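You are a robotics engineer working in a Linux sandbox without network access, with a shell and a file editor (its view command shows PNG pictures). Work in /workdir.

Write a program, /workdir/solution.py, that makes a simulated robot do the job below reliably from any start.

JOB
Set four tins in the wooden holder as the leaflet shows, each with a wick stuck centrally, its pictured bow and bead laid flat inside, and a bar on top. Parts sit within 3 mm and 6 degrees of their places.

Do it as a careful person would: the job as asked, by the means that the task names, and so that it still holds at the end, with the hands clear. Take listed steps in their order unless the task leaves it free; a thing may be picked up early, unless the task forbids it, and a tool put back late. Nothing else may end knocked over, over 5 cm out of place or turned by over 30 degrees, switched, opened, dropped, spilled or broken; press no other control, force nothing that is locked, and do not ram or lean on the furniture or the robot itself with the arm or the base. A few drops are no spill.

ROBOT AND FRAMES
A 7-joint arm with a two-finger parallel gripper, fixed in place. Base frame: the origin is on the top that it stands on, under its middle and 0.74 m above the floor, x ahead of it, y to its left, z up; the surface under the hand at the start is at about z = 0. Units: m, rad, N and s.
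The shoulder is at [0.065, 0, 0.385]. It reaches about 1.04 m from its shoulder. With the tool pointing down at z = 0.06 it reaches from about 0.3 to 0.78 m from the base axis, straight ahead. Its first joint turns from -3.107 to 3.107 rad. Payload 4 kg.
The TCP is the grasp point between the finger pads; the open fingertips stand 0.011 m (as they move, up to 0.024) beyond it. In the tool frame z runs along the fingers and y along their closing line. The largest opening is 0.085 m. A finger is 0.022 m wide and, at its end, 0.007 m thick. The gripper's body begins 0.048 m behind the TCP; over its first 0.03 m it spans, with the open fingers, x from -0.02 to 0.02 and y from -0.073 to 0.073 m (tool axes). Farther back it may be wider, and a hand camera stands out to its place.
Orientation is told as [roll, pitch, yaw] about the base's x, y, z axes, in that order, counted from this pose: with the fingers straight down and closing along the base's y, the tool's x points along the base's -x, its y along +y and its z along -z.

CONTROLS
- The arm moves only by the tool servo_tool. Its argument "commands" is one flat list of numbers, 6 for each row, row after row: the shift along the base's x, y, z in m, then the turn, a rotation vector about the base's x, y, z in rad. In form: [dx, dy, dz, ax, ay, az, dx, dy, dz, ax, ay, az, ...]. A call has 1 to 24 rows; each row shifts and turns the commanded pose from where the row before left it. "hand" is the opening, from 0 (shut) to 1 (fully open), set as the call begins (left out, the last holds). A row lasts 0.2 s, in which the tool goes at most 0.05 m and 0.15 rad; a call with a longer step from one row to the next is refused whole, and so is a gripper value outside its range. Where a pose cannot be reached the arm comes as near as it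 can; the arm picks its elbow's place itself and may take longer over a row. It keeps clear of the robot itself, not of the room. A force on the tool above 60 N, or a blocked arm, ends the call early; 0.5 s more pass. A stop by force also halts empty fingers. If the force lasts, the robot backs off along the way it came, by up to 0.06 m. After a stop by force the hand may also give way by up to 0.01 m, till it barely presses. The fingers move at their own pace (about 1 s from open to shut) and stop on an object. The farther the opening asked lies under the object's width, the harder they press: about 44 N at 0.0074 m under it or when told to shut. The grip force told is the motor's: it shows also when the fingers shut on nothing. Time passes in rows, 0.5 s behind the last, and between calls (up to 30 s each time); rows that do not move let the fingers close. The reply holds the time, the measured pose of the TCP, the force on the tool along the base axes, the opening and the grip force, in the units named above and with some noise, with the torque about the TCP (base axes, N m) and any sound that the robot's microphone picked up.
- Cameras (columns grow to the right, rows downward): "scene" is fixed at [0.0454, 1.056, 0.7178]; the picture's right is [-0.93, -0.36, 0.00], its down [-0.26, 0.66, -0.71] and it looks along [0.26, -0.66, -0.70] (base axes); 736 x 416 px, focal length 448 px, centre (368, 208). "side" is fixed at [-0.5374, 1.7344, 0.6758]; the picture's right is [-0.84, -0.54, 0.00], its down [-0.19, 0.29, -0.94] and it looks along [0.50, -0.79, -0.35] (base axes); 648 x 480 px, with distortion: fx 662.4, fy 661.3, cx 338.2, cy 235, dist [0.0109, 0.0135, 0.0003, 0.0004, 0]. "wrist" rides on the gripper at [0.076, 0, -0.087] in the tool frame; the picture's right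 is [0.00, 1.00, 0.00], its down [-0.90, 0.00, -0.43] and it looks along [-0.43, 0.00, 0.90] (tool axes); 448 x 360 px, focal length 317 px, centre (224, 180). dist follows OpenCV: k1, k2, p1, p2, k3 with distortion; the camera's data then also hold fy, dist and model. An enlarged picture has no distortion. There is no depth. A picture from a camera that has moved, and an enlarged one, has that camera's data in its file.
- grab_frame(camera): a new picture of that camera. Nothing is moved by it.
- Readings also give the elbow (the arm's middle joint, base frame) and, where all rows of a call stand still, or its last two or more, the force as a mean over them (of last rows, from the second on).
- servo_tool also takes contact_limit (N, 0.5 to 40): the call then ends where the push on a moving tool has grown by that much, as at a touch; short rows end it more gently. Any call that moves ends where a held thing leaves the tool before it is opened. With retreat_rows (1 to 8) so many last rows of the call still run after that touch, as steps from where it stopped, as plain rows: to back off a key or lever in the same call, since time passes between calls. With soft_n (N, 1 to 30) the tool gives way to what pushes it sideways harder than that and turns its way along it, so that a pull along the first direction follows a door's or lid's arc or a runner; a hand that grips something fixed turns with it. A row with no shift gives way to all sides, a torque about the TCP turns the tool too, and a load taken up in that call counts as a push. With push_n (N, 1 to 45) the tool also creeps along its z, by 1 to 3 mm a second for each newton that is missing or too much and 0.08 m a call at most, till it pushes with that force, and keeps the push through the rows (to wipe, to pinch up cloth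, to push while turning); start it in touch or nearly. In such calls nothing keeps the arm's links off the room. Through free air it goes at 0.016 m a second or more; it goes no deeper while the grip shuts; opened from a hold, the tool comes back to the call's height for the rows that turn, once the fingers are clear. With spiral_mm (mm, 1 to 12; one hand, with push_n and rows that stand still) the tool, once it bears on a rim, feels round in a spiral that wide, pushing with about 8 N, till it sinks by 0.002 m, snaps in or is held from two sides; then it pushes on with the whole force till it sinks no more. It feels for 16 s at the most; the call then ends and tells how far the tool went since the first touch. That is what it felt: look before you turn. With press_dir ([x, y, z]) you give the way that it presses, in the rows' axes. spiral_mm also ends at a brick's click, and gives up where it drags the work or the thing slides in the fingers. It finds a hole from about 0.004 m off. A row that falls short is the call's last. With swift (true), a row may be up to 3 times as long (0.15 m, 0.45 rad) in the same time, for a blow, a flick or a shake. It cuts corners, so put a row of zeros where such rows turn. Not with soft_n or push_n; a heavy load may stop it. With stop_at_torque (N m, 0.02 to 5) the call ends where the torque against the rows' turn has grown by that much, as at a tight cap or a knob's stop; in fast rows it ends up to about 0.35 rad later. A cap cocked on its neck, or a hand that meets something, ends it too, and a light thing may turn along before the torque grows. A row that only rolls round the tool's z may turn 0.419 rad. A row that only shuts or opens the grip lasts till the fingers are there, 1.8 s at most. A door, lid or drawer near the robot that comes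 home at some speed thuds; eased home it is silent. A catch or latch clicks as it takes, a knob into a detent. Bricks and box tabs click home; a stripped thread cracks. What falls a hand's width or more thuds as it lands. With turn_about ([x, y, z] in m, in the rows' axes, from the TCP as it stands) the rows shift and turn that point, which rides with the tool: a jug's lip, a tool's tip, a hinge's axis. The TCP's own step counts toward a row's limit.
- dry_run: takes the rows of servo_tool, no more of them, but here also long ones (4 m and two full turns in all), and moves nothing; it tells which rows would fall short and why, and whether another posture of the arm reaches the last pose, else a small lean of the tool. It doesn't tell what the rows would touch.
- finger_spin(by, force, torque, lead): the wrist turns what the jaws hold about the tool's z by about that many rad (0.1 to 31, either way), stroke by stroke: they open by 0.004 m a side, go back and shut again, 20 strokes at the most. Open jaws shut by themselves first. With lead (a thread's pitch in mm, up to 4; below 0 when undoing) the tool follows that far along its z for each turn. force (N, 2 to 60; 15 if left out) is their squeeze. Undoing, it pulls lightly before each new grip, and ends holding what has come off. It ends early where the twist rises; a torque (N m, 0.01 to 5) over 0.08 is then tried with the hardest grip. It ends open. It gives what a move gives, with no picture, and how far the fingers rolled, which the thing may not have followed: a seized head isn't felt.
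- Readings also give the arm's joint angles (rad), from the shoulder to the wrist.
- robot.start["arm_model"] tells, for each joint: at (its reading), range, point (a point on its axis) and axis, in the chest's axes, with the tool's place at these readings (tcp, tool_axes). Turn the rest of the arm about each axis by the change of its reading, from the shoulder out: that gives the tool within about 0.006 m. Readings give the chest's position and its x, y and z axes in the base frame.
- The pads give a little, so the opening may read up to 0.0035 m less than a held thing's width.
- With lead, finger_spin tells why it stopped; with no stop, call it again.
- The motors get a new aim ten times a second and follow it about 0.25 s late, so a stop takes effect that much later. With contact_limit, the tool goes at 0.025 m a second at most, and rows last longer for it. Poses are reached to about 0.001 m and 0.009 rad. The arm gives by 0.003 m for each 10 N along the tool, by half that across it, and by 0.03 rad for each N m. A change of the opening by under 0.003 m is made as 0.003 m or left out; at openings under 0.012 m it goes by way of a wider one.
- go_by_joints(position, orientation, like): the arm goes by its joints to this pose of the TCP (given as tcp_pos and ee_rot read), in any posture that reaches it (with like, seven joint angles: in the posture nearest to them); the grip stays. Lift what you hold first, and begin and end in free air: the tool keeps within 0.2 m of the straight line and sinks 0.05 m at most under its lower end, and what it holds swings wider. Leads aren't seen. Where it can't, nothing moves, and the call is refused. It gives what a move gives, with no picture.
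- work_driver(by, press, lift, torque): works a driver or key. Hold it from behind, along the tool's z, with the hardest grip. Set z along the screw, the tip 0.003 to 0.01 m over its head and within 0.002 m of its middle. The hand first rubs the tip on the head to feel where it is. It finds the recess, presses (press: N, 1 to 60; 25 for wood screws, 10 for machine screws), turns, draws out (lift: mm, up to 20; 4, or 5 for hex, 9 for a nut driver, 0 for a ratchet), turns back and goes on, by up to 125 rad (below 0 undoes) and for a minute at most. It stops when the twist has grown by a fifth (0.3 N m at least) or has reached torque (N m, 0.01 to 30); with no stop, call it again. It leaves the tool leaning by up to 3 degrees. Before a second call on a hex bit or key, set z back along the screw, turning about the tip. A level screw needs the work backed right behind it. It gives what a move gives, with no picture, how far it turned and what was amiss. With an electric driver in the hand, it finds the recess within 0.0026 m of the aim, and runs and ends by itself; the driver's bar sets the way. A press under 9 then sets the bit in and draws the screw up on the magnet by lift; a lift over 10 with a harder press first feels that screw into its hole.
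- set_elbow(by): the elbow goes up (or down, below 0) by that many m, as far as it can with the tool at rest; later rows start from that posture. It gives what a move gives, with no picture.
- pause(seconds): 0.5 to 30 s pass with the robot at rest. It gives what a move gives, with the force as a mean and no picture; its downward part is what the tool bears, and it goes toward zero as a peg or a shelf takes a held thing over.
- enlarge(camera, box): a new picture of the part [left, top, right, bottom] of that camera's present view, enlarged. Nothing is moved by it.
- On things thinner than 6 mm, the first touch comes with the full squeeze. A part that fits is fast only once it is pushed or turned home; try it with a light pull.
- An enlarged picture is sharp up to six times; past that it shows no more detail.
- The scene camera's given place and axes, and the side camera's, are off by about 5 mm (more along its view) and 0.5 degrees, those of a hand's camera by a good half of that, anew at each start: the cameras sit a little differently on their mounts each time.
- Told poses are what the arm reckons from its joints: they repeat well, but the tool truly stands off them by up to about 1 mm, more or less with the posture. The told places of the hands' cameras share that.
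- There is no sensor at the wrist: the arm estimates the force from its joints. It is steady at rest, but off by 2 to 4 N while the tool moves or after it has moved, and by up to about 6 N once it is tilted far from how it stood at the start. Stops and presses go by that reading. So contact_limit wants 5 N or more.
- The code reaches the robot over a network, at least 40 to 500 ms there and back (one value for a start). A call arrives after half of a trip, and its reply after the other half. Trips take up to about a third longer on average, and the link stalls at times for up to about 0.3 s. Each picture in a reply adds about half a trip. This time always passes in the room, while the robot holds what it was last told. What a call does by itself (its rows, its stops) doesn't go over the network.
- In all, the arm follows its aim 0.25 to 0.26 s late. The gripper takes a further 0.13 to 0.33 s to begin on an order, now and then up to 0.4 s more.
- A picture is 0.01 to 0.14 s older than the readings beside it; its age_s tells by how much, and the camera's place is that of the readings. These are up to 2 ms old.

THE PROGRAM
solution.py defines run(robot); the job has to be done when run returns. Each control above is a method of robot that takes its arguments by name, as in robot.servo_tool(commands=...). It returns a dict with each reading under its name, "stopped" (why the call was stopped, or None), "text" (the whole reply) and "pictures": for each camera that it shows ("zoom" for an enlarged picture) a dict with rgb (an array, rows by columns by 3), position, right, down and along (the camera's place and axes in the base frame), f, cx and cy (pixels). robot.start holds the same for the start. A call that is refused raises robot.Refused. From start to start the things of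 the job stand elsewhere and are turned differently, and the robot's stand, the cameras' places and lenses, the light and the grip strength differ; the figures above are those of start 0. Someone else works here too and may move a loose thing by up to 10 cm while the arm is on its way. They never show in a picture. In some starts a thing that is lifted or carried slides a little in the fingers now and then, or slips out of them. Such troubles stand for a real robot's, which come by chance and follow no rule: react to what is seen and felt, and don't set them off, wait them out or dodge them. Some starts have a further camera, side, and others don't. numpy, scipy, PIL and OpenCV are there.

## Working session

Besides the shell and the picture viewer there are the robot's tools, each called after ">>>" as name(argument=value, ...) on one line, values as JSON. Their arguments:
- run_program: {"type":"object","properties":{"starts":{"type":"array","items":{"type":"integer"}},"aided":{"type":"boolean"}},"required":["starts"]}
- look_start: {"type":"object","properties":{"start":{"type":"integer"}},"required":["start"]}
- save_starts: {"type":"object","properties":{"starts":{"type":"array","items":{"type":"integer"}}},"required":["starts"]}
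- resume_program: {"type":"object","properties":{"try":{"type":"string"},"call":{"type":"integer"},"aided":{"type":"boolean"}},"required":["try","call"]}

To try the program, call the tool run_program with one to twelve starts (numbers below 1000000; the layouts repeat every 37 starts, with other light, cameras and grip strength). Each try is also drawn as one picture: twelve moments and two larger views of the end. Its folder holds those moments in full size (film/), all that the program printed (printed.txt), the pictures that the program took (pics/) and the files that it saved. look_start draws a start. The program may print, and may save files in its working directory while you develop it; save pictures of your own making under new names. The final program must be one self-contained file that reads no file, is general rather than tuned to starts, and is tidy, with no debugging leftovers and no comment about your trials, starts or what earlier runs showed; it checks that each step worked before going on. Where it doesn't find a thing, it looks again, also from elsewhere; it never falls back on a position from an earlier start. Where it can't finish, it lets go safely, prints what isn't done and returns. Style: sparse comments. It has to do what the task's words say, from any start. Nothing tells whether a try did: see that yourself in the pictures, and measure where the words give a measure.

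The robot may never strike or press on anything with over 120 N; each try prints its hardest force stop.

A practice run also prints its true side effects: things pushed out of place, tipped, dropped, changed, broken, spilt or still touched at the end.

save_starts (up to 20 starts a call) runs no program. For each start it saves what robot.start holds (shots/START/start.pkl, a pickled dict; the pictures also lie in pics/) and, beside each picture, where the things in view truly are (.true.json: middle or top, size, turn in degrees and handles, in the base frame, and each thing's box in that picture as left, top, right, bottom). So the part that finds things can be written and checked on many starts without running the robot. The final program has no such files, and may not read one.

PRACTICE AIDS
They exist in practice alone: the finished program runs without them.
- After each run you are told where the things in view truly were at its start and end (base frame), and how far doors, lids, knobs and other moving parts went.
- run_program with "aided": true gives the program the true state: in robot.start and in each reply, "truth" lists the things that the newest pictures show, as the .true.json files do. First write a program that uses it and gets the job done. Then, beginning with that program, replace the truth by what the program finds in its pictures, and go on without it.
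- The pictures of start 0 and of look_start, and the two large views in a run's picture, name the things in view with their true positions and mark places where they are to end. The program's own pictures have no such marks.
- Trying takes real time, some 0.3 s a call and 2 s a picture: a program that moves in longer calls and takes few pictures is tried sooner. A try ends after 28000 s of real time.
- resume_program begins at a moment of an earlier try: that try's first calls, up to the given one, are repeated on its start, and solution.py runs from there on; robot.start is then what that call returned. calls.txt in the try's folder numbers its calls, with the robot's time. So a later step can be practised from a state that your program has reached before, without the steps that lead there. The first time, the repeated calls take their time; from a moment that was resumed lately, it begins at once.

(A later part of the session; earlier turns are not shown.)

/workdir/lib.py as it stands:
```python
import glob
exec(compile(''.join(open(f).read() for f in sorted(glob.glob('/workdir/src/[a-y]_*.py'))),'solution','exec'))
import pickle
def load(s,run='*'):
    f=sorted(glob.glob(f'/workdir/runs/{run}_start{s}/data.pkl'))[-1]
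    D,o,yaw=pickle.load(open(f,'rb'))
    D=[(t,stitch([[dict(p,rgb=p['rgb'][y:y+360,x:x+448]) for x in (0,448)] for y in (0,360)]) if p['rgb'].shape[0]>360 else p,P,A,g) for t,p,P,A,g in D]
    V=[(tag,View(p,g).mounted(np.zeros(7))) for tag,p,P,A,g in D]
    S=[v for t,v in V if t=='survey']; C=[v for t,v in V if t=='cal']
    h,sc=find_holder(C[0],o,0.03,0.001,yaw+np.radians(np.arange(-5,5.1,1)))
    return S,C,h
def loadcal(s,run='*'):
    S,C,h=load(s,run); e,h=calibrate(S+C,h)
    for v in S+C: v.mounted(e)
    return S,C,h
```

```bash
cd /workdir && cat src/g_job.py src/z_run.py; cat exp/bond.py; cat build.sh res.sh exp/dev.py
```

```text
# ---------------------------------------------------------------- the job

# The places along the holder's x, from the middle of a pocket. A bow lies flat only when it is clear of the
# wick's tab, so the wick and the bow each give way by a part of what is allowed.
PLACE = {"tin": 0.0, "wick": 0.0, "bow": 0.00935, "bead": -0.0126, "bar": 0.0}
WICK_OUT, BOW_DROP, BOW_OUTMOST, BOW_CLEAR, BEAD_CLEAR = -0.0019, 0.0104, 0.0116, 0.0129, 0.012
BAR_SEAT = TIN_H - 0.002
GOOD_FIT = {"tin": 0.55, "wick": 0.45, "bow": 0.55, "bead": 0.55, "bar": 0.4}


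class Slid(Trouble):
    """The part is still held, but no longer as it was taken."""


class Gone(Trouble):
    """A part that was put in its place is not to be seen there."""

    def __init__(self, part):
        super().__init__(f"the {part.kind} is not in its place")
        self.part = part


class Job:
    def __init__(self, robot):
        self.robot, self.arm = robot, Arm(robot)
        self.mount = np.zeros(7)
        self.world = None
        self.done = {kind: [None] * 4 for kind in ("tin", "wick", "bow", "bead", "bar")}
        self.play = np.zeros((4, 3))  # how far each tin stands off the middle of its pocket
        self.held = self.grip = None
        self.ghosts, self.surveys, self.patience = [], 0, 6

    # ---- looking

    def picture(self):
        return View(self.robot.grab_frame(camera="wrist")["pictures"]["wrist"], self.arm.gap).mounted(self.mount)

    def enlarged(self, box):
        return self.robot.enlarge(camera="wrist", box=[int(round(x)) for x in box])["pictures"]["zoom"]

    def sharp_picture(self):
        h, w = self.robot.start["pictures"]["wrist"]["rgb"].shape[:2]
        tiles = [[self.enlarged([x, y, x + w / 2, y + h / 2]) for x in (0, w / 2)] for y in (0, h / 2)]
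        return View(stitch(tiles), self.arm.gap).mounted(self.mount)

    def close_up(self, point, half):
        lens = self.robot.start["pictures"]["wrist"]
        size = np.array(lens["rgb"].shape[1::-1], float)
        d = CAMERA_AXES @ (self.arm.pose.into(point) - CAMERA_AT) - self.mount[:3]
        reach = size / 2 * np.clip(2 * lens["f"] * half / d[2] / size[1], 1 / 6, 1)
        middle = np.clip([lens["cx"], lens["cy"]] + lens["f"] * d[:2] / d[2], reach, size - reach)
        return View(self.enlarged([*(middle - reach), *(middle + reach)]), self.arm.gap).mounted(self.mount)

    def refit(self, part, views, **options):
        if part.kind == "wick":
            return fit_wick(views, part, **options)
        if part.kind in ("bow", "bead"):
            return fit_trinket(views, part, self.world.palette, self.world.of("wick"), **options)
        return (fit_tin if part.kind == "tin" else fit_bar)(views, part, **options)

    def look_at(self, part, **options):
        """The part as the hand's camera shows it from where the hand is."""
        half = {"tin": 0.038, "wick": 0.034, "bar": 0.046}.get(part.kind, 0.02)
        if part.kind == "wick":
            options = {"lift": 0.0003, "held": self.held is not None, **options}
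        return self.refit(part, [self.close_up(part.middle, half)], **options)

    def go_look(self, point, slants, unlike=()):
        """Takes the camera to the handiest place over a point; gives the level part of its line of sight."""
        clearance, options = self.world.obstacles(), []
        for (rank, slant), side in itertools.product(enumerate(np.radians(slants)), all_round()):
            pose, way = camera_pose(point, 0.205, side, slant), np.sin(slant) * unit(side)
            if within_reach(pose) and all(np.linalg.norm(way - other) > 0.3 for other in unlike):
                options.append((strain(pose) + 0.15 * abs(pose.twist - self.arm.twist) + 0.2 * rank, pose, way))
        for _, pose, way in sorted(options, key=lambda option: option[0]):
            if clearance(pose, self.arm.gap) > 0.012:
                self.travel(pose)
                return way
        raise Trouble("there is no place to look from")

    def look_round(self, point, half):
        """Close-ups of a place from two sides."""
        views, ways = [], []
        for _ in range(2):
            ways.append(self.go_look(point, (-20, 20, -10, 10, -30), ways))
            views.append(self.close_up(point, half))
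        return views

    def inspect(self, k):
        """Looks straight down at pocket k and measures what is in it against its label."""
        holder, label = self.world.holder, self.world.holder.out(LABELS[k], HOLDER_TOP)
        self.arm.open_to(FULL_GAP)
        self.go_look(self.world.pocket(k), (0, -8, 8))
        view = self.close_up(label, 0.036)
        pixel = find_label(view, holder, k)
        if pixel is None:
            raise Trouble("a label is not where it was")
        off = view.ray_to(pixel, HOLDER_TOP) - label
        tin, bar = self.done["tin"][k], self.done["bar"][k]
        view = self.close_up(tin.middle, 0.05 if bar else 0.034)
        for part in [tin, bar] if bar else self.contents(k):
            seen = self.measure(replace(part, foot=part.foot + off), view)
            if seen.score < GOOD_FIT[part.kind]:
                raise Gone(part)
            shift = at_height(seen.foot - off - part.foot, 0.0)
            for rider in self.contents(k) if part is tin else [part]:
                rider.foot = rider.foot + shift
            part.yaw, part.score = seen.yaw, seen.score
        self.play[k] = tin.foot - self.world.pocket(k)

    def measure(self, part, view):
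        """A part in a tin, from above; a bow or a bead is searched for all over the tin."""
        if part.kind == "wick":
            return fit_wick([view], part, (0.002, 0.001, 0.0007), lift=0.0001, sway=0.001, held=True)
        seen = self.refit(part, [view])
        if seen.score < GOOD_FIT[part.kind] and part.kind in ("bow", "bead"):
            for spot in spot_trinkets([view], (Frame(part.foot), 0.045), self.world.palette, self.world.holder):
                other = self.refit(replace(part, foot=at_height(spot.foot, part.foot[2]), yaw=spot.yaw), [view])
                seen = max(seen, other, key=lambda fit: fit.score)
        return seen

    def overview(self, holder):
        """Pictures of the bench round the holder from well above everything; each call takes others."""
        arm, views = self.arm, []
        arm.open_to(FULL_GAP)
        self.check(arm.shift(max(0.0, 0.31 - arm.pose.p[2]) * UP, 0.04))
        stand = np.vstack([shell(*STAND, 0.02), shell(*POLE, 0.02)])
        frame = Frame(holder.origin, holder.yaw + 0.3 * np.sin(2.0 * self.surveys))
        for row, y in enumerate((-0.32, -0.16, 0.0, 0.16, 0.31)):
            for x in (0.19, 0.0, -0.19)[::1 - 2 * (row % 2)]:
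                options = []
                for side, slant in itertools.product(all_round(), np.radians([0, 10, -10, 20, -20, 30, -30])):
                    pose = camera_pose(frame.out([x, y]), 0.41 / np.cos(slant), side, slant)
                    pose = pose.moved(max(0.0, 0.285 - lowest(pose, body_boxes(arm.gap) + finger_boxes(arm.gap))) * UP)
                    over_bench = min(apart(pose.wrist + SHOULDER, p) for p in np.linspace(SHOULDER, holder.origin, 5)) < 0.3
                    if within_reach(pose) and over_bench and apart(pose.p, holder.origin) < 0.42:
                        habit = 0.15 * abs(pose.twist - 0.8 * np.sin(2.5 * self.surveys)) + 0.1 * abs(pose.twist - arm.twist)
                        options.append((4 * abs(slant) + habit, pose))
                for _, pose in sorted(options, key=lambda option: option[0]):
                    path = sweep(arm.pose, arm.twist, pose)
                    if all(box_gap(p.into(stand), body_boxes(arm.gap)) > 0.03 for p in path[len(path) // 3:]):
                        arm.follow(path)
                        arm.raise_elbow()
                        arm.rest(1)
                        views.append(self.sharp_picture())
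                        break
        self.surveys += 1
        return views

    def find_the_holder(self):
        arm, picture = self.arm, self.robot.start["pictures"]["scene"]
        for swing in (0.4, -0.8, 0.0):
            holder, score = find_holder(View(picture), SHOULDER, 0.8, 0.004, np.radians(np.arange(0, 360, 4)))
            if score > 0.72:
                return holder
            self.check(arm.shift(max(0.0, 0.33 - arm.pose.p[2]) * UP, 0.04))
            aside = carried(arm.pose, Part("", SHOULDER), SHOULDER, swing)
            self.check(arm.follow(line(arm.pose, aside)))
            picture = self.robot.grab_frame(camera="scene")["pictures"]["scene"]
        raise Trouble("the holder was not found")

    def get_bearings(self):
        """Finds the holder, calibrates the hand's camera on its labels and maps the bench."""
        holder = self.find_the_holder()
        views = self.overview(holder)
        matches = [find_holder(view, holder.origin, 0.04, 0.0015, holder.yaw + np.radians(quarter + np.arange(-6, 6.1, 1.5)))
                   for view in showing(views, holder.origin)[:3] for quarter in (0, 90, 180, 270)]
        holder = max(matches, key=lambda match: match[1])[0]
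        self.apply(*calibrate(views, holder), views)
        self.world = World(views, self.holder)
        near, clearance = [], self.world.obstacles()
        for twist, slant, distance, aside in ((0, 0, 0.27, 0), (1.3, -0.35, 0.3, 0.03), (2.4, -0.05, 0.25, 0),
                                              (1.2, 0.1, 0.36, -0.09), (0, -0.45, 0.3, 0), (-1.2, 0.1, 0.33, 0.09),
                                              (-2.4, -0.27, 0.28, 0), (-1.4, 0, 0.24, 0)):
            side = heading(holder.origin - SHOULDER) + twist
            pose = camera_pose(Frame(holder.origin, side).out([-0.02, aside], HOLDER_TOP), distance, side, slant)
            if within_reach(pose) and clearance(pose, FULL_GAP) > 0.02:
                self.travel(pose)
                near.append(self.picture())
        self.apply(*calibrate(views + near, self.holder), views)
        self.world.holder = self.holder
        self.world.map(views)
        self.take_stock(views)

    def apply(self, mount, holder, views):
        self.mount, self.holder, self.arm.level = mount, holder, mount[6]
        self.arm.note(self.arm.reply)
        for view in views:
            view.mounted(mount)

    def look_again(self):
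        views = self.overview(self.world.holder)
        self.world.map(views)
        self.take_stock(views)

    def take_stock(self, views):
        """Lists anew all the parts that are not in their places."""
        world = self.world
        world.parts = [part for part in world.parts if part.placed]
        area, palette = world.area, world.palette

        def fitted(spots):
            spots = [replace(p, foot=at_height(p.foot, world.floor(p.foot))) for p in spots if not world.cluttered(p.foot)]
            return [self.refit(p, showing(views, p.foot + 0.01 * UP)[:4]) for p in spots[:150]]

        def grounded(wick):
            floor = world.floor(wick.foot)
            flat = abs(wick.foot[2] - floor) < 0.0025 and wick.axis[2] > np.cos(0.05)
            return replace(wick, foot=at_height(wick.foot, floor)) if flat else wick

        def keep(found, most=4):
            for part in sorted(found, key=lambda part: -part.score):
                others = world.of(part.kind)
                known = any(apart(part.middle, other.middle) < 0.009 for other in others + self.ghosts)
                if part.score > GOOD_FIT[part.kind] and len(others) < most and not known:
                    world.parts.append(part)

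        keep(fitted(spot_tins(views, area, palette)))
        keep(fitted(spot_bars(views, area, palette, world.holder)))
        if len(world.of("wick")) < 4:
            keep([grounded(wick) for wick in fitted(spot_standing_wicks(views, area, palette)) if wick.score > 0.55])
        if len(world.of("wick")) < 4:
            keep([fit_lying_wick(showing(views, wick.middle)[:4], wick)
                  for wick in spot_lying_wicks(views, area, palette) if not world.cluttered(wick.middle)])
        keep(fitted(spot_trinkets(views, area, palette, world.holder)), most=12)

    # ---- moving

    def check(self, stopped):
        if stopped:
            raise Trouble(f"the arm was stopped: {stopped}")

    def load(self):
        if self.held is None:
            return []
        local = self.grip.pose.into(np.vstack([body_points(self.held), self.held.foot]))
        return [(local.min(0), local.max(0))]

    def fly(self, goal):
        """Goes to a pose no higher than the things on the way demand."""
        arm, load, clearance = self.arm, self.load(), self.world.obstacles([self.held])
        for height in np.arange(min(arm.pose.p[2], goal.p[2], 0.33), 0.34, 0.012):
            up, over = arm.pose.above(height), goal.above(height)
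            path = sweep(up, arm.twist, over)
            if all(clearance(pose, arm.gap, load) > 0.007 and lowest(pose, finger_boxes(arm.gap) + load) > 0.008
                   for pose in path):
                break
        self.check(arm.follow(line(arm.pose, up) + [up] + path + [over] + line(over, goal)))
        arm.raise_elbow()

    def travel(self, goal):
        arm, bearing = self.arm, heading(self.world.holder.origin - SHOULDER)
        for _ in range(3):
            if arm.flipped:
                self.fly(Pose(at_height(SHOULDER + 0.37 * unit(bearing), 0.2), tool_axes(bearing + np.clip(arm.twist, -2.5, 2.5))))
                self.check(arm.unflip())
            self.fly(goal)
            if arm.at(goal, 0.06, 0.3) and not arm.at(goal, 0.002, 0.015):
                self.check(arm.follow(line(arm.pose, goal)))
            if arm.at(goal, 0.005, 0.05) and not arm.flipped:
                break
        if not arm.at(goal, 0.005, 0.05):
            raise Trouble("the arm did not reach its pose")

    def approach(self, goal, way, last=0.008):
        """Goes along `way` to `last` before a pose and lines up with it there."""
        before = goal.moved(-last * way)
        self.check(self.arm.follow(line(self.arm.pose, before, 0.015)))
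        self.check(self.arm.settle(before))

    def feel(self, by):
        """Goes on gently; tells whether that ended at a touch. A true touch stops the hand twice, or holds it back."""
        arm, way = self.arm, by / np.linalg.norm(by)
        goal, touch = arm.pose.p + by, None
        while arm.shift(by, 0.003, contact_limit=5):
            if self.held and not self.holding():
                raise Trouble(f"the {self.held.kind} slipped out")
            left = (goal - arm.pose.p) @ way
            if left < 0.0015 or (touch is not None and touch - left < 0.001):
                return True
            by, touch = left * way, left
        left = (goal - arm.pose.p) @ way
        if left > 0.0016:
            self.check(arm.shift(-left * way))
        return left > 0.0016

    def holding(self):
        return abs(self.arm.gap - self.grip.width) < (0.0012 if self.grip.width < 0.01 else 0.0022)

    # ---- taking

    def aim(self, kind, k):
< truncated lines 293-560 >
...t=tin.foot + by), (0.002, 0.001))
            merits.append(seen.score - apart(seen.foot, tin.foot + by) / 0.005)
        if merits[0] > merits[1]:
            self.check(arm.shift(low.p + 0.0012 * UP - arm.pose.p, 0.002))
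        return merits[0] > merits[1]

    def put_bow(self, k):
        """The fingers straddle the wick and drop the bow from as low as they fit into the tin."""
        arm = self.arm
        _, yaw = self.carry_over(k, 0.064)
        tin = self.sight(k)
        foot = Frame(tin.foot, yaw).out([BOW_DROP, 0], tin.foot[2] + TIN_FLOOR)
        goal = self.line_up(foot + 0.0095 * UP, yaw)
        self.approach(goal, -UP, 0.056)
        self.approach(goal, -UP, 0.018)
        if self.feel(goal.p - arm.pose.p) and arm.pose.p[2] > goal.p[2] + 0.004:
            raise Slid("the bow does not go into the tin")
        for _ in range(3):
            self.release(0.003)
            arm.open_to(0.016)
            if arm.gap < 0.019:
                break
        self.check(arm.shift(0.065 * UP, 0.012))
        return foot, yaw

    def put_bead(self, k):
        self.carry_over(k, 0.064)
        foot = self.touch_down(k, (0.0005, 0.001))
        self.release(0.003)
        self.check(self.arm.shift(0.012 * UP, 0.003))
        self.check(self.arm.shift(0.058 * UP, 0.012))
        return foot, 0.0

    def put_bar(self, k):
        arm, wick = self.arm, self.done["wick"][k]
        foot, yaw = self.carry_over(k, 0.042)
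        self.sight(k)
        foot, tip = self.aim("bar", k), wick.foot + WICK_H * wick.axis
        over = self.line_up(tip, yaw)
        self.approach(over, -UP, 0.003)
        if self.feel(-0.016 * UP):
            self.check(arm.shift(0.02 * UP))
            raise Slid("the bar does not go over the wick")
        goal = over.moved(foot - tip)
        self.approach(goal, -UP, 0.005)
        self.feel(goal.p - 0.002 * UP - arm.pose.p)
        if arm.pose.p[2] > goal.p[2] + 0.003:
            raise Slid("the bar does not sit down on the tin")
        self.let_go(0.008)
        return foot, yaw

    # ---- checking and correcting

    def twist_off(self, part):
        """How far a part is turned from its place."""
        yaw = part.yaw - self.world.holder.yaw
        return {"bow": wrap(yaw), "bar": wrap(2 * yaw - np.pi) / 2}.get(part.kind, 0.0)

    def misfit(self, part, k):
        """The share of what is allowed that a part is off its place, by the pocket or by the tin."""
        place = self.done["tin"][k].foot + PLACE[part.kind] * unit(self.world.holder.yaw)
        off = max(apart(part.foot, place), apart(part.foot, place - self.play[k]))
        return max(np.hypot(off, 0.0013 * (part.kind == "bow")) / 0.003, abs(self.twist_off(part)) / np.radians(6))

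    def bow_lies_well(self, k, strict):
        bow, wick = self.done["bow"][k], self.done["wick"][k]
        clear = apart(bow.foot, wick.foot) > min(BOW_CLEAR, apart(self.aim("bow", k), wick.foot)) - 0.00025
        return clear and self.misfit(bow, k) < (0.9 if strict else 0.97) and abs(self.twist_off(bow)) < np.radians(3.5 if strict else 4.5)

    def drag(self, k):
        """Presses the fingertips on the bow, astride the wick, and draws it toward its place."""
        arm, bow, wick = self.arm, self.done["bow"][k], self.done["wick"][k]
        shift = at_height(self.aim("bow", k) - bow.foot, 0.0)
        way = shift / np.linalg.norm(shift)
        slips_off_tab = 0.0005 * (apart(bow.foot, wick.foot) < 0.0122 and shift @ way > 0.0012)
        shift, spin = way * min(0.004, shift @ way - slips_off_tab), np.clip(-self.twist_off(bow), -0.25, 0.25)
        along = heading(bow.foot + shift / 2 - wick.foot) - spin / 2
        spot = bow.foot + 0.0055 * unit(along) + (BOW_H - 0.0002) * UP
        poses = [pad_on(spot, tool_axes(along + flip), 0.0105, edge) for flip, edge in ((0, PAD_HALF), (np.pi, -PAD_HALF))]
        start = min(poses, key=lambda pose: strain(pose) + 0.05 * abs(pose.twist - arm.twist) + 9 * (not within_reach(pose)))
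        arm.open_to(0.0105)
        self.travel(start.moved(0.056 * UP))
        self.approach(start.moved(-0.001 * way), -UP, 0.004)
        self.check(arm.shift(0.0007 * way))
        if self.feel(-0.008 * UP):
            goal = carried(arm.pose, bow, bow.foot + shift, bow.yaw + spin)
            self.check(arm.shift(-0.0009 * UP))
            halfway = Pose(at_height(goal.p - 0.5 * shift, arm.pose.p[2]), goal.axes)
            if abs(spin) > 0.02 or shift @ way > 0.002:
                self.check(arm.follow(line(arm.pose, halfway, 0.001)))
            self.check(arm.glide(goal, way))
            bow.foot, bow.yaw = bow.foot + shift, bow.yaw + spin
        self.check(arm.shift(0.06 * UP, 0.016))

    def confirm(self, k):
        """Measures what is in pocket k, and draws the bow into its place."""
        self.inspect(k)
        for attempt in range(8):
            if not self.done["bow"][k] or self.done["bar"][k] or self.bow_lies_well(k, attempt < 3 and not self.done["bead"][k]):
                break
            self.drag(k)
            self.inspect(k)

    # ---- the steps

    def loose(self, kind, k):
        parts = self.world.of(kind, placed=False)
        if kind in ("bow", "bead"):
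            inks = self.world.palette.inks[kind]

            def unlike(part, ink):
                return np.linalg.norm((part.tone - ink)[1:])

            parts = [part for part in parts if unlike(part, inks[k]) < min(0.45, 0.1 + min(unlike(part, ink) for ink in inks))]
        return parts

    def in_the_way(self, k):
        """Loose parts where the tin of pocket k has to go."""
        return [part for part in self.world.parts if not part.placed and part.kind != "tin"
                and np.linalg.norm((body_points(part) - self.world.pocket(k))[:, :2], axis=1).min() < TIN_R + 0.005]

    def unload(self):
        """Puts down what is still held and gets the hand clear; tells whether a part was set down in good order."""
        arm = self.arm
        if self.held and self.holding():
            try:
                self.check(arm.shift(0.02 * UP))
                self.park()
                return True
            except Trouble:
                arm.shift(-max(0.0, lowest(arm.pose, finger_boxes(arm.gap) + self.load())) * UP, 0.004, contact_limit=5)
                arm.open_to(arm.gap + 0.004)
        self.held = None
        arm.shift(0.04 * UP)
        return False

    def put(self, kind, k):
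        """Fetches a part for pocket k; tells whether it went there, or only to where it is handier."""
        blocking = self.in_the_way(k) if kind == "tin" else []
        parts = blocking or self.loose(kind, k)
        if not parts:
            raise Trouble(f"no {kind} was found")
        if kind == "bar":
            wick = self.done["wick"][k]
            wick.axis = fit_wick(self.look_round(wick.middle, 0.036), wick, lift=0.0005, sway=0.05).axis
        self.take(parts, None if blocking else k)
        part = self.held
        if blocking or not self.grip.direct:
            self.park()
            return False
        part.foot, part.yaw = getattr(self, "put_" + kind)(k)
        part.axis, part.placed, self.done[kind][k] = UP.copy(), True, part
        return True

    def step(self, kind, k):
        setbacks = 0
        for _ in range(20):
            try:
                if self.done[kind][k] or self.put(kind, k):
                    self.confirm(k)
                    return
            except Trouble as trouble:
                print(f"{kind} {k + 1}: {trouble}")
                setbacks += 1
                if setbacks == self.patience:
                    break
                if isinstance(trouble, Gone):
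                    trouble.part.placed, self.done[trouble.part.kind][k] = False, None
                if not self.unload():
                    self.look_again()
        raise Trouble(f"{kind} {k + 1} could not be put in")

    def work(self):
        for kind, k in itertools.product(self.done, range(4)):
            if not self.done[kind][k]:
                self.step(kind, k)

    def finish(self):
        self.unload()
        self.arm.shift(max(0.0, 0.2 - self.arm.pose.p[2]) * UP, 0.03)
        undone = [f"{kind} {k + 1}" for kind, parts in self.done.items() for k, part in enumerate(parts)
                  if not part or self.misfit(part, k) > 1]
        print("Not done: " + ", ".join(undone) if undone else "All four tins are ready.")


def run(robot):
    job = Job(robot)
    try:
        job.get_bearings()
        job.work()
    except (Trouble, robot.Refused) as trouble:
        print(f"Stopping: {trouble}")
    finally:
        job.finish()
def experiment(job,log):
    arm=job.arm
    for k in range(4):
        wick=job.done['wick'][k]; 
        job.inspect(k)
        arm.open_to(0.012)
        pose=pad_on(wick.foot+0.046*UP,tool_axes(job.holder.yaw+np.pi/2),0.0023,back=0.008)
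        job.travel(pose.moved(0.03*UP)); job.approach(pose,-UP,0.0); arm.open_to(0); arm.rest(2)
        log('LIFT',k,arm.gap,job.lifts_tin(k)); arm.open_to(0.014); arm.rest(1); arm.shift(0.05*UP)
#!/bin/bash
cat src/[a-y]_*.py ${1:-src/z_run.py} > solution.py
#!/bin/bash
# res.sh RUN "STARTS" KINDk EXPFILE
./build.sh exp/dev.py; cat $4 >> solution.py; echo 'STATES={}' >> solution.py
for s in $2; do f=$(ls runs/$1_start$s/state_$3_*.pkl | head -1); n=${f##*_}; n=${n%.pkl}; echo $f
python - >> solution.py <<P
import zlib,base64,re
t=[l for l in open('runs/$1_start$s/trace.txt') if int(l.split()[0])<=$n][-1].split()[1][:-1]
print('STATES[%s]='%t,base64.b64encode(zlib.compress(open('$f','rb').read())))
P
done; ls -la solution.py
import time, pickle
np.set_printoptions(suppress=True, linewidth=200, precision=2)
class PK(pickle.Pickler):
    def persistent_id(self,o):
        if isinstance(o,type) and globals().get(o.__name__) is o: return o.__name__
class UP_(pickle.Unpickler):
    def persistent_load(self,name): return globals()[name]
import builtins
class Proxy:
    def __init__(s,r): s.r,s.n,s.truth=r,0,None
    def __getattr__(s,k):
        f=getattr(s.r,k)
        if k in('start','Refused'): return f
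        def g(**kw):
            s.n+=1; rep=f(**kw)
            if k not in('enlarge','grab_frame','dry_run'):
                c=np.reshape(kw.get('commands',[0]*6),(-1,6))
                builtins.print(s.n,f"{rep['clock']:.0f}s",k[:5],len(c),np.round(c.sum(0)*1000,1),'->',np.round(np.array(rep['tcp_pos'])*1000,1),np.round(np.array(rep['ee_rot'])*1000),'q',np.round(rep['joint angles'],2),'F',np.round(rep['wrist_force']),rep['finger_gap'],(rep['stopped'] or '')[:60],file=TRACE,flush=True)
            if rep.get('truth') and k in('enlarge','grab_frame'): s.truth=rep['truth']
            return rep
        return g
def run(robot):
    global TRACE; TRACE=open('trace.txt','w')
    robot=Proxy(robot)
    if 'STATES' in globals():
        globals()['STATE']=STATES[min(STATES,key=lambda t:abs(t-robot.r.start['clock']))]
        robot.start=dict(robot.r.start,pictures={'wrist':dict(rgb=np.zeros((360,448,3)),f=316.9,cx=224.,cy=180.)})
    job = Job(robot); job.patience=3; t0=time.time(); LOG=open('log.txt','w'); VIEWS=[]
    def log(*a): print(f'{job.arm.reply["clock"]:.0f}s', *a, file=LOG, flush=True)
    def loc(p):
        h=job.world.holder
        return f'{p.kind} {np.append(h.into(p.foot),p.foot[2])*1000} yaw {np.degrees(wrap(p.yaw-h.yaw)):.1f}'+(f' ax {p.axis}' if p.kind=='wick' else '')+f' sc {p.score:.2f}'
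    def hook(obj,name,after):
        f=getattr(obj,name)
        def g(*a,**k):
            r=f(*a,**k); after(r,*a,**k); return r
        setattr(obj,name,g)
    hook(job,'take_stock',lambda r,v:(log('STOCK',round(time.time()-t0),*['\n    '+loc(p) for p in job.world.parts if not p.placed]),pickle.dump(([(x.rgb.clip(0,255).astype(np.uint8),x.told,x.f,x.centre,x.gap) for x in v],job.mount,job.holder.origin,job.holder.yaw),open(f'survey{job.surveys}.pkl','wb'))))
    hook(job,'apply',lambda r,m,h,v:log('mount',m*1000,h.origin*1000,np.degrees(h.yaw)))
    hook(job,'plan',lambda r,ps,k:log('PLAN',k,loc(r[0]),'cost',round(r[1].cost,2),'direct',r[1].direct,'rights',r[1].rights,'lean',np.degrees(r[1].pose.tilt).round(),'twist',round(r[1].pose.twist,2),'w',r[1].wide))
    n=[0]
    def true(p):
        T=robot.truth; T=T.get('things',[]) if isinstance(T,dict) else T or []
        T=[t for t in T if p.kind==t['name'].split()[-1]]
        if not T: return ''
        t=min(T,key=lambda t:apart(t['centre'],p.middle)); h=job.world.holder
        return f"TRUE {np.append(h.into(np.array(t['centre'])),t['centre'][2])*1000} yaw {np.degrees(wrap(np.radians(t['yaw']+90)-h.yaw)):.0f} tilt {t['tilt']}"
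    def seen(r,p,**k): log('  look #%d'%n[0],loc(r),'d',np.round(job.world.holder.into(r.foot)-job.world.holder.into(p.foot),5)*1000,round(np.degrees(wrap(r.yaw-p.yaw)),1),true(r))
    step=job.step; job.true=true
    def dumped(kind,k):
        PK(open(f'state_{kind}{k}_{robot.n}.pkl','wb')).dump({a:getattr(job,a) for a in('mount','world','done','holder','ghosts','surveys','play')}); step(kind,k)
    job.step=dumped
    hook(job,'look_at',seen)
    def keep(r,*a): VIEWS.append((r.rgb.astype(np.uint8),r.told,r.f,r.centre,r.gap)); n[0]=len(VIEWS)-1
    hook(job,'close_up',keep)
    hook(job,'feel',lambda r,by:log('  feel',by*1000,r,'z',round(job.arm.pose.p[2]*1000,1),'F',job.arm.force))
    hook(job,'take',lambda r,*a:log('  took gap',job.arm.gap,job.arm.reply['grip_force'],'q',np.round(job.arm.reply['joint angles'],1)))
    hook(job,'lifts_tin',lambda r,k:log('  lifts',r))
    hook(job.arm,'glide',lambda r,g,w:log('  glide left',round((g.p-job.arm.pose.p)@w*1000,2)))
    def insp(r,k):
        f=Frame(job.world.pocket(k),job.holder.yaw)
        log('INSPECT #%d'%n[0],k,*[f"| {p.kind} {f.into(p.foot)*1000} {np.degrees(job.twist_off(p)):.1f} m{job.misfit(p,k):.2f} s{p.score:.2f}"+(' t'+true(p).split()[-1] if true(p) else '') for p in job.contents(k)])
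    hook(job,'inspect',insp)
    hook(job.arm,'unflip',lambda r:log('  UNFLIP',job.arm.reply['joint angles']))
    hook(job,'park',lambda r:log('  parked'))
    hook(job,'study',lambda r,w:log('  studied',loc(w)))
    hook(job.arm,'note',lambda r,rep:r and log('  STOP',r[:150],'gap',rep['finger_gap']))
    hook(job.arm,'can_follow',lambda r,p:r or log('  dry run says no'))
    globals()['print']=lambda *a,**k:(builtins.print(*a,**k), k.get('file') or builtins.print('!!',*a,file=LOG,flush=True))
    try:
        if 'STATE' in globals():
            import io,zlib,base64
            job.__dict__.update(UP_(io.BytesIO(zlib.decompress(base64.b64decode(STATE)))).load())
            job.arm.level=job.mount[6]; job.arm.note(job.arm.reply); job.arm.rest(1)
            experiment(job,log)
        else: job.get_bearings(); job.work()
    except (Trouble, robot.Refused) as trouble:
        print(f"Stopping: {trouble}")
    finally:
        job.finish()
        pickle.dump((VIEWS,job.mount,job.holder.origin,job.holder.yaw),open('views.pkl','wb'))
        print('real',round(time.time()-t0))
```

```bash
cd /workdir && sed -n 288,565p src/g_job.py
```

```text
        return abs(self.arm.gap - self.grip.width) < (0.0012 if self.grip.width < 0.01 else 0.0022)

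    # ---- taking

    def aim(self, kind, k):
        """Where a part is to go in pocket k: halfway between what the pocket and what the tin ask for."""
        if kind == "tin":
            return self.world.pocket(k)
        tin = self.done["tin"][k]
        frame, floor = Frame(tin.foot - self.play[k] / 2, self.world.holder.yaw), tin.foot[2] + TIN_FLOOR
        if kind == "wick":
            return frame.out([WICK_OUT, 0], floor)
        x, y = frame.into(self.done["wick"][k].foot)
        if kind == "bar":
            return frame.out([x / 2, y / 2], tin.foot[2] + BAR_SEAT)
        if kind == "bead":
            return frame.out([min(x - BEAD_CLEAR, PLACE["bead"]), y / 2], floor)
        return frame.out([min(x + BOW_CLEAR, BOW_OUTMOST), y / 2], floor)

    def places(self, part, grip, k):
        """How the part may end in pocket k, as (foot, yaw)."""
        yaws = {"tin": all_round(), "bow": [0.0], "bar": [np.pi / 2, -np.pi / 2],
                "wick": part.yaw - heading(grip.pose.axes[:, 0]) + np.array([np.pi / 2, -np.pi / 2]),
                "bead": [part.yaw - heading(grip.pose.axes[:, 2])]}[part.kind]
        return [(self.aim(part.kind, k), self.world.holder.yaw + yaw) for yaw in yaws]

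    def best_pose(self, part, grip, places, skip=()):
        """The easiest of the poses that bring the part to one of the places, with its cost and place."""
        clearance, best = self.world.obstacles([part, *skip]), (np.inf, None, None)
        poses = [(carried(grip.pose, part, *place), place) for place in places]
        for pose, place in sorted(poses, key=lambda option: strain(option[0])):
            if strain(pose) < best[0] and within_reach(pose) and within_reach(pose.moved(0.06 * UP)):
                rises = (0.012, 0.03) if part.kind != "tin" and self.world.on_holder(place[0]) else (0, 0.025)
                cost = strain(pose) + risk(min(clearance(pose.moved(rise * UP), grip.wide) for rise in rises))
                best = min(best, (cost, pose, place), key=lambda option: option[0])
        return best

    def sight(self, k):
        """Looks at the tin of pocket k from where the hand is; what is in the tin goes with it."""
        tin = self.done["tin"][k]
        before = tin.foot
        self.update(tin, self.look_at(tin))
        for part in self.contents(k)[1:]:
            part.foot = part.foot + tin.foot - before
        return tin

    def contents(self, k):
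        return [parts[k] for parts in self.done.values() if parts[k]]

    def plan(self, parts, k):
        """The part and grip that promise the safest way to pocket k; with k None, to anywhere."""
        options = [(grip.cost + strain(grip.pose) + (0 if grip.direct else 2), part, grip)
                   for part in parts for grip in GRIPS[part.kind](part, self.world)
                   if within_reach(grip.pose) and within_reach(grip.hover)]
        clearances, rated = {part: self.world.obstacles([part]) for part in parts}, []
        for cost, part, grip in sorted(options, key=lambda option: option[0]):
            if len(rated) >= 4 and cost > sorted(option[0] for option in rated)[3]:
                break
            lifted = 0.004 * (part.lying and not grip.rights)
            cost += risk(min(clearances[part](grip.pose.backed(back), grip.wide) for back in (lifted, 0.02, 0.04, 0.065)))
            if grip.direct and k is not None:
                placing = self.best_pose(part, grip, self.places(part, grip, k), self.contents(k))[0]
                grip.direct = placing < 4
                cost += placing if grip.direct else 2
            rated.append((cost, part, grip))
        for cost, part, grip in sorted(rated, key=lambda option: option[0])[:12]:
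            if cost < 14 and self.arm.can_follow(sweep(self.arm.pose, self.arm.twist, grip.hover)[::2] + [grip.hover, grip.pose]):
                return part, grip
        raise Trouble(f"there is no way to take a {parts[0].kind}")

    def update(self, part, seen):
        if seen.score < GOOD_FIT[part.kind]:
            raise Trouble(f"a {part.kind} is not where it was")
        part.foot, part.yaw, part.axis, part.score = seen.foot, seen.yaw, seen.axis, seen.score

    def study(self, wick):
        """Makes sure of a lying wick from near by."""
        seen = fit_lying_wick(self.look_round(wick.middle, 0.06), wick)
        if seen.score < GOOD_FIT["wick"]:
            self.ghosts.append(wick)
        self.update(wick, seen)

    def take(self, parts, k):
        arm = self.arm
        part, grip = self.plan(parts, k)
        if part.lying:
            self.study(part)
            part, grip = self.plan([part], k)
        for _ in range(3):
            arm.open_to(grip.wide)
            self.travel(grip.hover)
            planned = replace(part)
            self.update(part, self.look_at(part))
            grip.pose = carried(grip.pose, planned, at_height(part.foot, planned.foot[2]), part.yaw)
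            if apart(part.foot, planned.foot) < 0.003 and abs(wrap(part.yaw - planned.yaw)) < 0.12:
                break
            part, grip = self.plan([part], k)
        else:
            raise Trouble(f"a {part.kind} does not hold still")
        way = grip.pose.axes[:, 2]
        self.approach(grip.pose, way, {"tin": 0.02, "wick": 0.012 if part.lying else 0.026}.get(part.kind, 0.014))
        touched = self.feel(grip.pose.p - arm.pose.p)
        if part.lying and grip.pose.into(part.middle)[2] > 0 and not touched and lowest(grip.pose, finger_boxes(0.0023)) < self.world.floor(part.middle) + 0.001:
            touched = self.feel(-0.002 * UP)
        if touched and arm.pose.p[2] - grip.pose.p[2] > 0.003:
            arm.shift(-0.05 * way)
            raise Trouble(f"something is in the way of a {part.kind}")
        self.check(arm.shift(0.0005 * UP) if touched else arm.settle(grip.pose))
        arm.open_to(grip.squeeze)
        arm.rest(2)
        self.held, self.grip = part, grip
        if not self.holding():
            self.let_go()
            raise Trouble(f"the grip on a {part.kind} failed")
        grip.pose = arm.pose
        self.check(arm.shift(0.012 * UP, 0.006))
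        self.check(arm.shift(-0.03 * way, 0.015))
        if not self.holding():
            raise Trouble(f"the {part.kind} slipped out")

    def in_hand(self):
        """Where the held part would be if it had stayed as it was taken."""
        part, spin = self.held, self.arm.pose.axes @ self.grip.pose.axes.T
        return replace(part, foot=self.arm.pose.out(self.grip.pose.into(part.foot)), axis=spin @ part.axis,
                       yaw=heading(spin @ unit(part.yaw)))

    def line_up(self, foot, yaw=None):
        """Looks at the held part; gives the pose that brings it to its place."""
        expected = self.in_hand()
        seen = self.look_at(expected)
        if not self.holding():
            raise Trouble(f"the {seen.kind} slipped out")
        slack = 0.002 if seen.kind in ("bow", "bead") else 0.004
        if seen.score < 0.8 * GOOD_FIT[seen.kind] or apart(seen.foot, expected.foot) > slack:
            raise Slid(f"the {seen.kind} has slid in the fingers")
        return carried(self.arm.pose, replace(seen, foot=at_height(seen.foot, expected.foot[2])), foot,
                       seen.yaw if yaw is None else yaw)

    def release(self, by):
        """Opens the fingers by so much, and by more if they stay on the part."""
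        arm, before = self.arm, self.arm.gap
        self.held = None
        for extra in (0.0, 0.0015, 0.003):
            arm.open_to(before + by + extra)
            arm.rest(1)
            if arm.gap > min(before + 0.002, FULL_GAP - 0.001):
                break

    def let_go(self, by=None):
        self.release(by or self.grip.wide - self.grip.width)
        self.check(self.arm.shift(-0.065 * self.arm.pose.axes[:, 2], 0.012))

    # ---- putting down

    def free_spots(self, part):
        """Bare places on the bench with room all round, the handiest first."""
        world = self.world
        spots = world.holder.out(lattice((-0.3, -0.3), (0.3, 0.3), 0.02))
        taken = np.vstack([world.fixtures, world.furniture] + [body_points(p) for p in world.parts if p is not part])
        room = cKDTree(taken[:, :2]).query(spots[:, :2])[0] - (0.03 if part.kind in ("tin", "bar") or part.lying else 0.01)
        out = np.linalg.norm((spots - SHOULDER)[:, :2], axis=1)
        costs = (4 * ramp(room, 0.07 if part.lying else 0.045, 0.01) + 10 * np.maximum(abs(out - 0.47) - 0.1, 0)
                 + 2 * np.linalg.norm(spots - part.foot, axis=1) + np.linalg.norm(spots - world.holder.origin, axis=1))
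        return [spots[k] for k in np.argsort(costs) if room[k] > 0.012 and not world.cluttered(spots[k])
                and world.floor(spots[k]) == 0]

    def park(self):
        """Sets the held part down on the bench, where it can be taken in a better grip."""
        arm, part, grip = self.arm, self.held, self.grip
        goal, height = part, 0.0
        if grip.rights:
            spin = Rotation.align_vectors([UP], [part.axis])[0].as_matrix()
            grip = replace(grip, pose=Pose(part.foot + spin @ (grip.pose.p - part.foot), spin @ grip.pose.axes))
            goal = replace(part, axis=UP.copy())
        elif part.lying:
            height = max(TAB_R, part.foot[2] - lowest(grip.pose, finger_boxes(grip.width)))
        best = (np.inf, None, None)
        for rank, spot in enumerate(self.free_spots(part)[:40:3]):
            places = [(at_height(spot - goal.lying * WICK_H / 2 * unit(a), height + 0.0007), a) for a in all_round(12)]
            if goal.lying or part.kind in ("bow", "bar"):
                places = [place for place in places if self.handy(replace(goal, foot=place[0], yaw=place[1]))]
            cost, pose, place = self.best_pose(goal, grip, places, [part])
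            best = min(best, (cost + 0.05 * rank, pose, place), key=lambda option: option[0])
            if best[0] < 0.3 + 0.05 * rank:
                break
        if best[0] > 4:
            raise Trouble(f"there is no room to set a {part.kind} down")
        _, pose, (foot, yaw) = best
        self.travel(pose.moved(0.025 * UP))
        self.approach(pose, -UP, 0.01)
        self.feel(pose.p - arm.pose.p)
        if goal.lying:
            part.foot, part.yaw, part.axis = at_height(foot, TAB_R), yaw, np.cos(0.12) * unit(yaw) - np.sin(0.12) * UP
        else:
            part.foot, part.yaw, part.axis = at_height(foot, 0.0), yaw, UP.copy()
        self.let_go()

    def handy(self, part):
        """Whether a part that lay so could be taken in the grip that it needs next."""
        if part.lying:
            part = replace(part, foot=at_height(part.foot, TAB_R), axis=np.cos(0.12) * unit(part.yaw) - np.sin(0.12) * UP)
        clearance = self.world.obstacles([self.held])
        return any((grip.direct or grip.rights) and within_reach(grip.pose) and within_reach(grip.hover)
                   and strain(grip.pose) < 0.3 and min(clearance(p, grip.wide) for p in (grip.pose, grip.hover)) > 0.005
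                   for grip in GRIPS[part.kind](part, self.world))

    def carry_over(self, k, rise):
        """Brings the held part above its place in pocket k; gives that place."""
        _, pose, place = self.best_pose(self.held, self.grip, self.places(self.held, self.grip, k), self.contents(k))
        if pose is None:
            raise Slid(f"the {self.held.kind} cannot reach its place in this grip")
        self.travel(pose.moved(rise * UP))
        return place

    def touch_down(self, k, slack):
        """Sets the held part on the tin's floor until it is seen to stand in its place there."""
        arm, part, way = self.arm, self.held, -unit(self.world.holder.yaw)
        self.sight(k)
        goal = self.line_up(self.aim(part.kind, k))
        self.check(arm.shift(at_height(goal.p - 0.0016 * way - arm.pose.p, 0.0)))
        for attempt in range(5):
            self.approach(goal.moved(-0.0016 * way), -UP, 0.002 if attempt else 0.003)
            self.check(arm.glide(goal, way))
            if not self.feel(-0.009 * UP) or abs(arm.pose.p[2] - goal.p[2]) > (0.005 if part.kind == "wick" else 0.0025):
                raise Slid(f"the {part.kind} does not meet the tin's floor where it should")
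            self.sight(k)
            aim = self.aim(part.kind, k)
            seen = self.look_at(replace(self.in_hand(), foot=at_height(self.in_hand().foot, aim[2])))
            if seen.score < (0.25 if part.kind == "bead" else 0.36):
                raise Slid(f"the {part.kind} has slid in the fingers")
            part_off = Frame(aim, self.world.holder.yaw).into(seen.foot)
            if inside(part_off, np.multiply(slack, 1 + attempt / 3)):
                break
            goal = arm.pose.moved(at_height(aim - seen.foot, 0.0))
        return at_height(seen.foot, aim[2])

    def put_tin(self, k):
        arm = self.arm
        foot, _ = self.carry_over(k, 0.02)
        goal = self.line_up(foot)
        self.approach(goal, -UP, 0.011)
        self.feel(goal.p - 0.002 * UP - arm.pose.p)
        if arm.pose.p[2] > goal.p[2] + 0.003:
            raise Slid("the tin does not go into its pocket")
        self.let_go(0.01)
        return foot, 0.0

    def put_wick(self, k):
        self.carry_over(k, 0.035)
        for attempt in range(4):
            try:
                foot = self.touch_down(k, (0.0004, 0.0009))
            except Trouble:
                foot = at_height(self.in_hand().foot, self.aim("wick", k)[2])
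                if not self.holding() or not self.lifts_tin(k):
                    raise
                break
            self.check(self.arm.shift(-(0.0015 + 0.0004 * attempt) * UP, 0.001))
            self.arm.rest(12)
            if self.lifts_tin(k):
                break
        else:
            raise Slid("the wick does not stick")
        self.let_go(0.012)
        return foot, 0.0

    def lifts_tin(self, k):
        """Lifts the held wick a little; if the tin comes up with it, sets that down again."""
        arm, tin, low = self.arm, self.done["tin"][k], self.arm.pose
        self.check(arm.shift(0.011 * UP, 0.002))
        view, merits = [self.close_up(tin.middle, 0.042)], []
        for by in (arm.pose.p - low.p, 0.0):
            seen = fit_tin(view, replace(tin, foot=tin.foot + by), (0.002, 0.001))
            merits.append(seen.score - apart(seen.foot, tin.foot + by) / 0.005)
        if merits[0] > merits[1]:
            self.check(arm.shift(low.p + 0.0012 * UP - arm.pose.p, 0.002))
        return merits[0] > merits[1]
```

>>> resume_program(try="038_start4", call=915, aided=true)

```text
start 4: the program ran to its end; ended at 1250 s after 66 calls; force stops 0; side effects: none; picture: runs/042_start4/film.png
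truly, at the start (base frame, m): unwicked tin middle [0.274, 0.756, 0.013], turned 74.0 degrees; tabbed wick middle [0.417, 0.117, 0.027], turned 157.0 degrees; puffy black bow middle [0.251, 0.307, 0.008], turned -84.0 degrees; large yellow bead middle [0.205, 0.264, 0.011], turned -94.0 degrees; wick bar middle [0.523, 0.753, 0.006], turned -137.0 degrees; unwicked tin middle [0.1, 0.562, 0.013], turned 29.0 degrees; tabbed wick middle [0.408, 0.179, 0.004], turned -86.0 degrees; puffy red bow middle [0.167, 0.313, 0.008], turned -109.0 degrees; large green bead middle [0.289, 0.258, 0.011], turned -94.0 degrees; wick bar middle [0.338, 0.686, 0.006], turned -5.0 degrees; unwicked tin middle [0.199, 0.64, 0.013], turned -7.0 degrees; tabbed wick middle [0.405, 0.448, 0.027], turned -19.0 degrees; puffy blue bow middle [0.292, 0.304, 0.008], turned -94.0 degrees; large pink bead middle [0.163, 0.267, 0.011], turned -94.0 degrees; wick bar middle [0.419, 0.572, 0.006], turned 9.0 degrees; unwicked tin middle [0.423, 0.757, 0.013], turned -171.0 degrees
truly, at the end (base frame, m): unwicked tin middle [0.332, 0.407, 0.019], turned 61.0 degrees; tabbed wick middle [0.33, 0.494, 0.035], turned -153.0 degrees; puffy black bow middle [0.344, 0.494, 0.013], turned -89.0 degrees; large yellow bead middle [0.316, 0.492, 0.015], turned -160.0 degrees; wick bar middle [0.523, 0.753, 0.006], turned -137.0 degrees; unwicked tin middle [0.332, 0.493, 0.019], turned -7.0 degrees; tabbed wick middle [0.238, 0.407, 0.035], turned 83.0 degrees; puffy red bow middle [0.344, 0.408, 0.013], turned -89.0 degrees; large green bead middle [0.317, 0.404, 0.016], turned -157.0 degrees; wick bar middle [0.338, 0.686, 0.006], turned -5.0 degrees; unwicked tin middle [0.239, 0.493, 0.019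], turned -9.0 degrees; tabbed wick middle [0.24, 0.494, 0.035], turned 22.0 degrees; puffy blue bow middle [0.253, 0.493, 0.013], turned -88.0 degrees; large pink bead middle [0.226, 0.49, 0.016], turned 72.0 degrees; wick bar middle [0.419, 0.572, 0.006], turned 9.0 degrees; unwicked tin middle [0.24, 0.407, 0.019], turned -172.0 degrees
Not done: wick 1, bead 1, bead 2, bead 3, bead 4, bar 1, bar 2, bar 3, bar 4
real 34
```

```bash
cd /workdir && cat runs/042_start4/log.txt | cut -c1-220; cat lg tr ed.py vv.py | head -120
```

```text
1164s INSPECT #1 0 | tin [-0.48  0.39] 0.0 m0.21 s1.00 t0 | wick [-4.08  1.66] 0.0 m1.47 s0.87 t0 | bow [9.75 1.33] 0.1 m0.64 s0.92 t0 | bead [-15.74   0.69] 0.0 m1.07 s0.96 t0
1179s   lifts False
1179s LIFT 0 0.0023 False
1187s INSPECT #4 1 | tin [-0.54 -0.22] 0.0 m0.19 s1.00 t0 | wick [-2.21  1.16] 0.0 m0.83 s1.00 t0 | bow [10.86  0.23] 0.2 m0.82 s0.93 t0 | bead [-16.61  -0.85] 0.0 m1.37 s0.88 t38
1201s   lifts True
1201s LIFT 1 0.0023 True
1209s INSPECT #7 2 | tin [-0.47 -0.25] 0.0 m0.18 s1.00 t0 | wick [-2.16  0.88] 0.0 m0.78 s0.91 t0 | bow [10.62  0.05] -0.1 m0.73 s0.81 t0 | bead [-13.7  -5.2] 0.0 m1.77 s0.92 t38
1224s   lifts True
1224s LIFT 2 0.0023 True
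1232s INSPECT #10 3 | tin [-0.47 -0.11] 0.0 m0.16 s1.00 t0 | wick [-2.01 -0.11] 0.0 m0.67 s0.99 t0 | bow [10.92  0.06] 1.2 m0.81 s0.88 t0 | bead [-15.52   1.41] 0.0 m1.08 s0.91 t32
1244s   lifts True
1244s LIFT 3 0.0023 True
!! Not done: wick 1, bead 1, bead 2, bead 3, bead 4, bar 1, bar 2, bar 3, bar 4
!! real 34
#!/bin/bash
grep -v '^    ' runs/$1_start$2/log.txt | sed "s,STOP stopped in row.*as much as was asked.*gap,touch gap,; s,direct ,D,; s,rights ,R," | grep -v ' touch gap' | tr -s " " | cut -c1-${3:-210}
#!/bin/bash
cat runs/$1_start$2/trace.txt | tr -s ' ' | sed 's/servo //; s/\[ /[/g; s/\. / /g; s/\.\]/]/g; s/ \]/]/g' | awk -v m=${5:-0} "\$1>=$3 && \$1<=$4 && (\$3>=m || \$3!~/^[0-9]/)" | cut -c1-190
def sub(f,a,b,n=1):
    p=f'/workdir/src/{f}.py'; s=open(p).read()
    assert s.count(a)>=1, ('missing',f,a[:70])
    assert n!=1 or s.count(a)==1, ('dup',f,a[:70])
    open(p,'w').write(s.replace(a,b))
def fn(f,name,new):
    """replace def/class block by name"""
    import re
    p=f'/workdir/src/{f}.py'; L=open(p).read().split('\n')
    idx=[i for i,l in enumerate(L) if re.match(r'\s*(def|class) '+name+r'\b',l)]
    assert len(idx)==1,(name,idx)
    i=idx[0]; ind=len(L[i])-len(L[i].lstrip()); j=i+1
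    while j<len(L) and (not L[j].strip() or len(L[j])-len(L[j].lstrip())>ind): j+=1
    while not L[j-1].strip(): j-=1
    if not new.strip():
        while j<len(L) and not L[j].strip(): j+=1
        L[i:j]=[]
    else: L[i:j]=new.strip('\n').split('\n')
    open(p,'w').write('\n'.join(L))
from lib import *
from tools import *
def views(run):
    V,mount,o,yaw=pickle.load(open(run+'/views.pkl','rb'))
    return [mk(v,mount) for v in V],Frame(o,yaw)
def mk(v,mount):
    rgb,told,f,c,gap=v
    return View(dict(rgb=rgb,position=told[0],right=told[1][0],down=told[1][1],along=told[1][2],f=f,cx=c[0]+.5,cy=c[1]+.5),gap).mounted(mount)
def survey(run,n=1):
    V,mount,o,yaw=pickle.load(open(f'{run}/survey{n}.pkl','rb'))
    return [mk(v,mount) for v in V],Frame(o,yaw)
def bgr(v,mask=False):
    im=v.rgb.clip(0,255).astype(np.uint8)[:,:,::-1].copy()
    if mask:
        cs,_=cv2.findContours(np.uint8(v.free<.5),cv2.RETR_LIST,cv2.CHAIN_APPROX_NONE); cv2.drawContours(im,cs,-1,(0,0,255),1)
    return im
def dots(im,v,pts,col=(0,255,0)):
    for p in v.project(pts): cv2.circle(im,tuple(int(round(x*8)) for x in p),8,col,-1,cv2.LINE_AA,3)
    return im
import re
np.set_printoptions(suppress=True,precision=2,linewidth=200)
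def looks(run):
    V,h=views(run); L={}
    for l in open(run+'/log.txt'):
        m=re.search(r'look #(\d+) (\w+) \[(.*?)\] yaw (\S+)(?: ax \[(.*?)\])?',l)
        if m:
            x=np.array(m[3].split(),float)/1000
            L[int(m[1])]=Part(m[2],h.out(x[:2],x[2]),h.yaw+np.radians(float(m[4])),np.array(m[5].split(),float) if m[5] else UP)
    return V,h,L
def show(run,ks,cols=3,scale=1.0,marks=True):
    V,h,L=looks(run); ims=[]
    for k in ks:
        im=bgr(V[k],marks)
        if k in L and marks: dots(im,V[k],body_points(L[k]))
        cv2.putText(im,str(k),(3,14),0,.5,(0,255,255)); ims.append(im)
    montage(ims,cols,scale=scale)
def crop(v,p,half,out=330):
    c=v.project(p); r=half*v.scale(p); s=out/2/r
    M=np.array([[s,0,out/2-s*c[0]],[0,s,out/2-s*c[1]]])
    im=cv2.warpAffine(bgr(v),M,(out,out),flags=cv2.INTER_CUBIC)
    def mark(P,col=(0,255,0)):
        for q in v.project(P)*s+M[:,2]: cv2.circle(im,tuple(int(x) for x in q),1,col,-1)
        return im
    return im,mark
```

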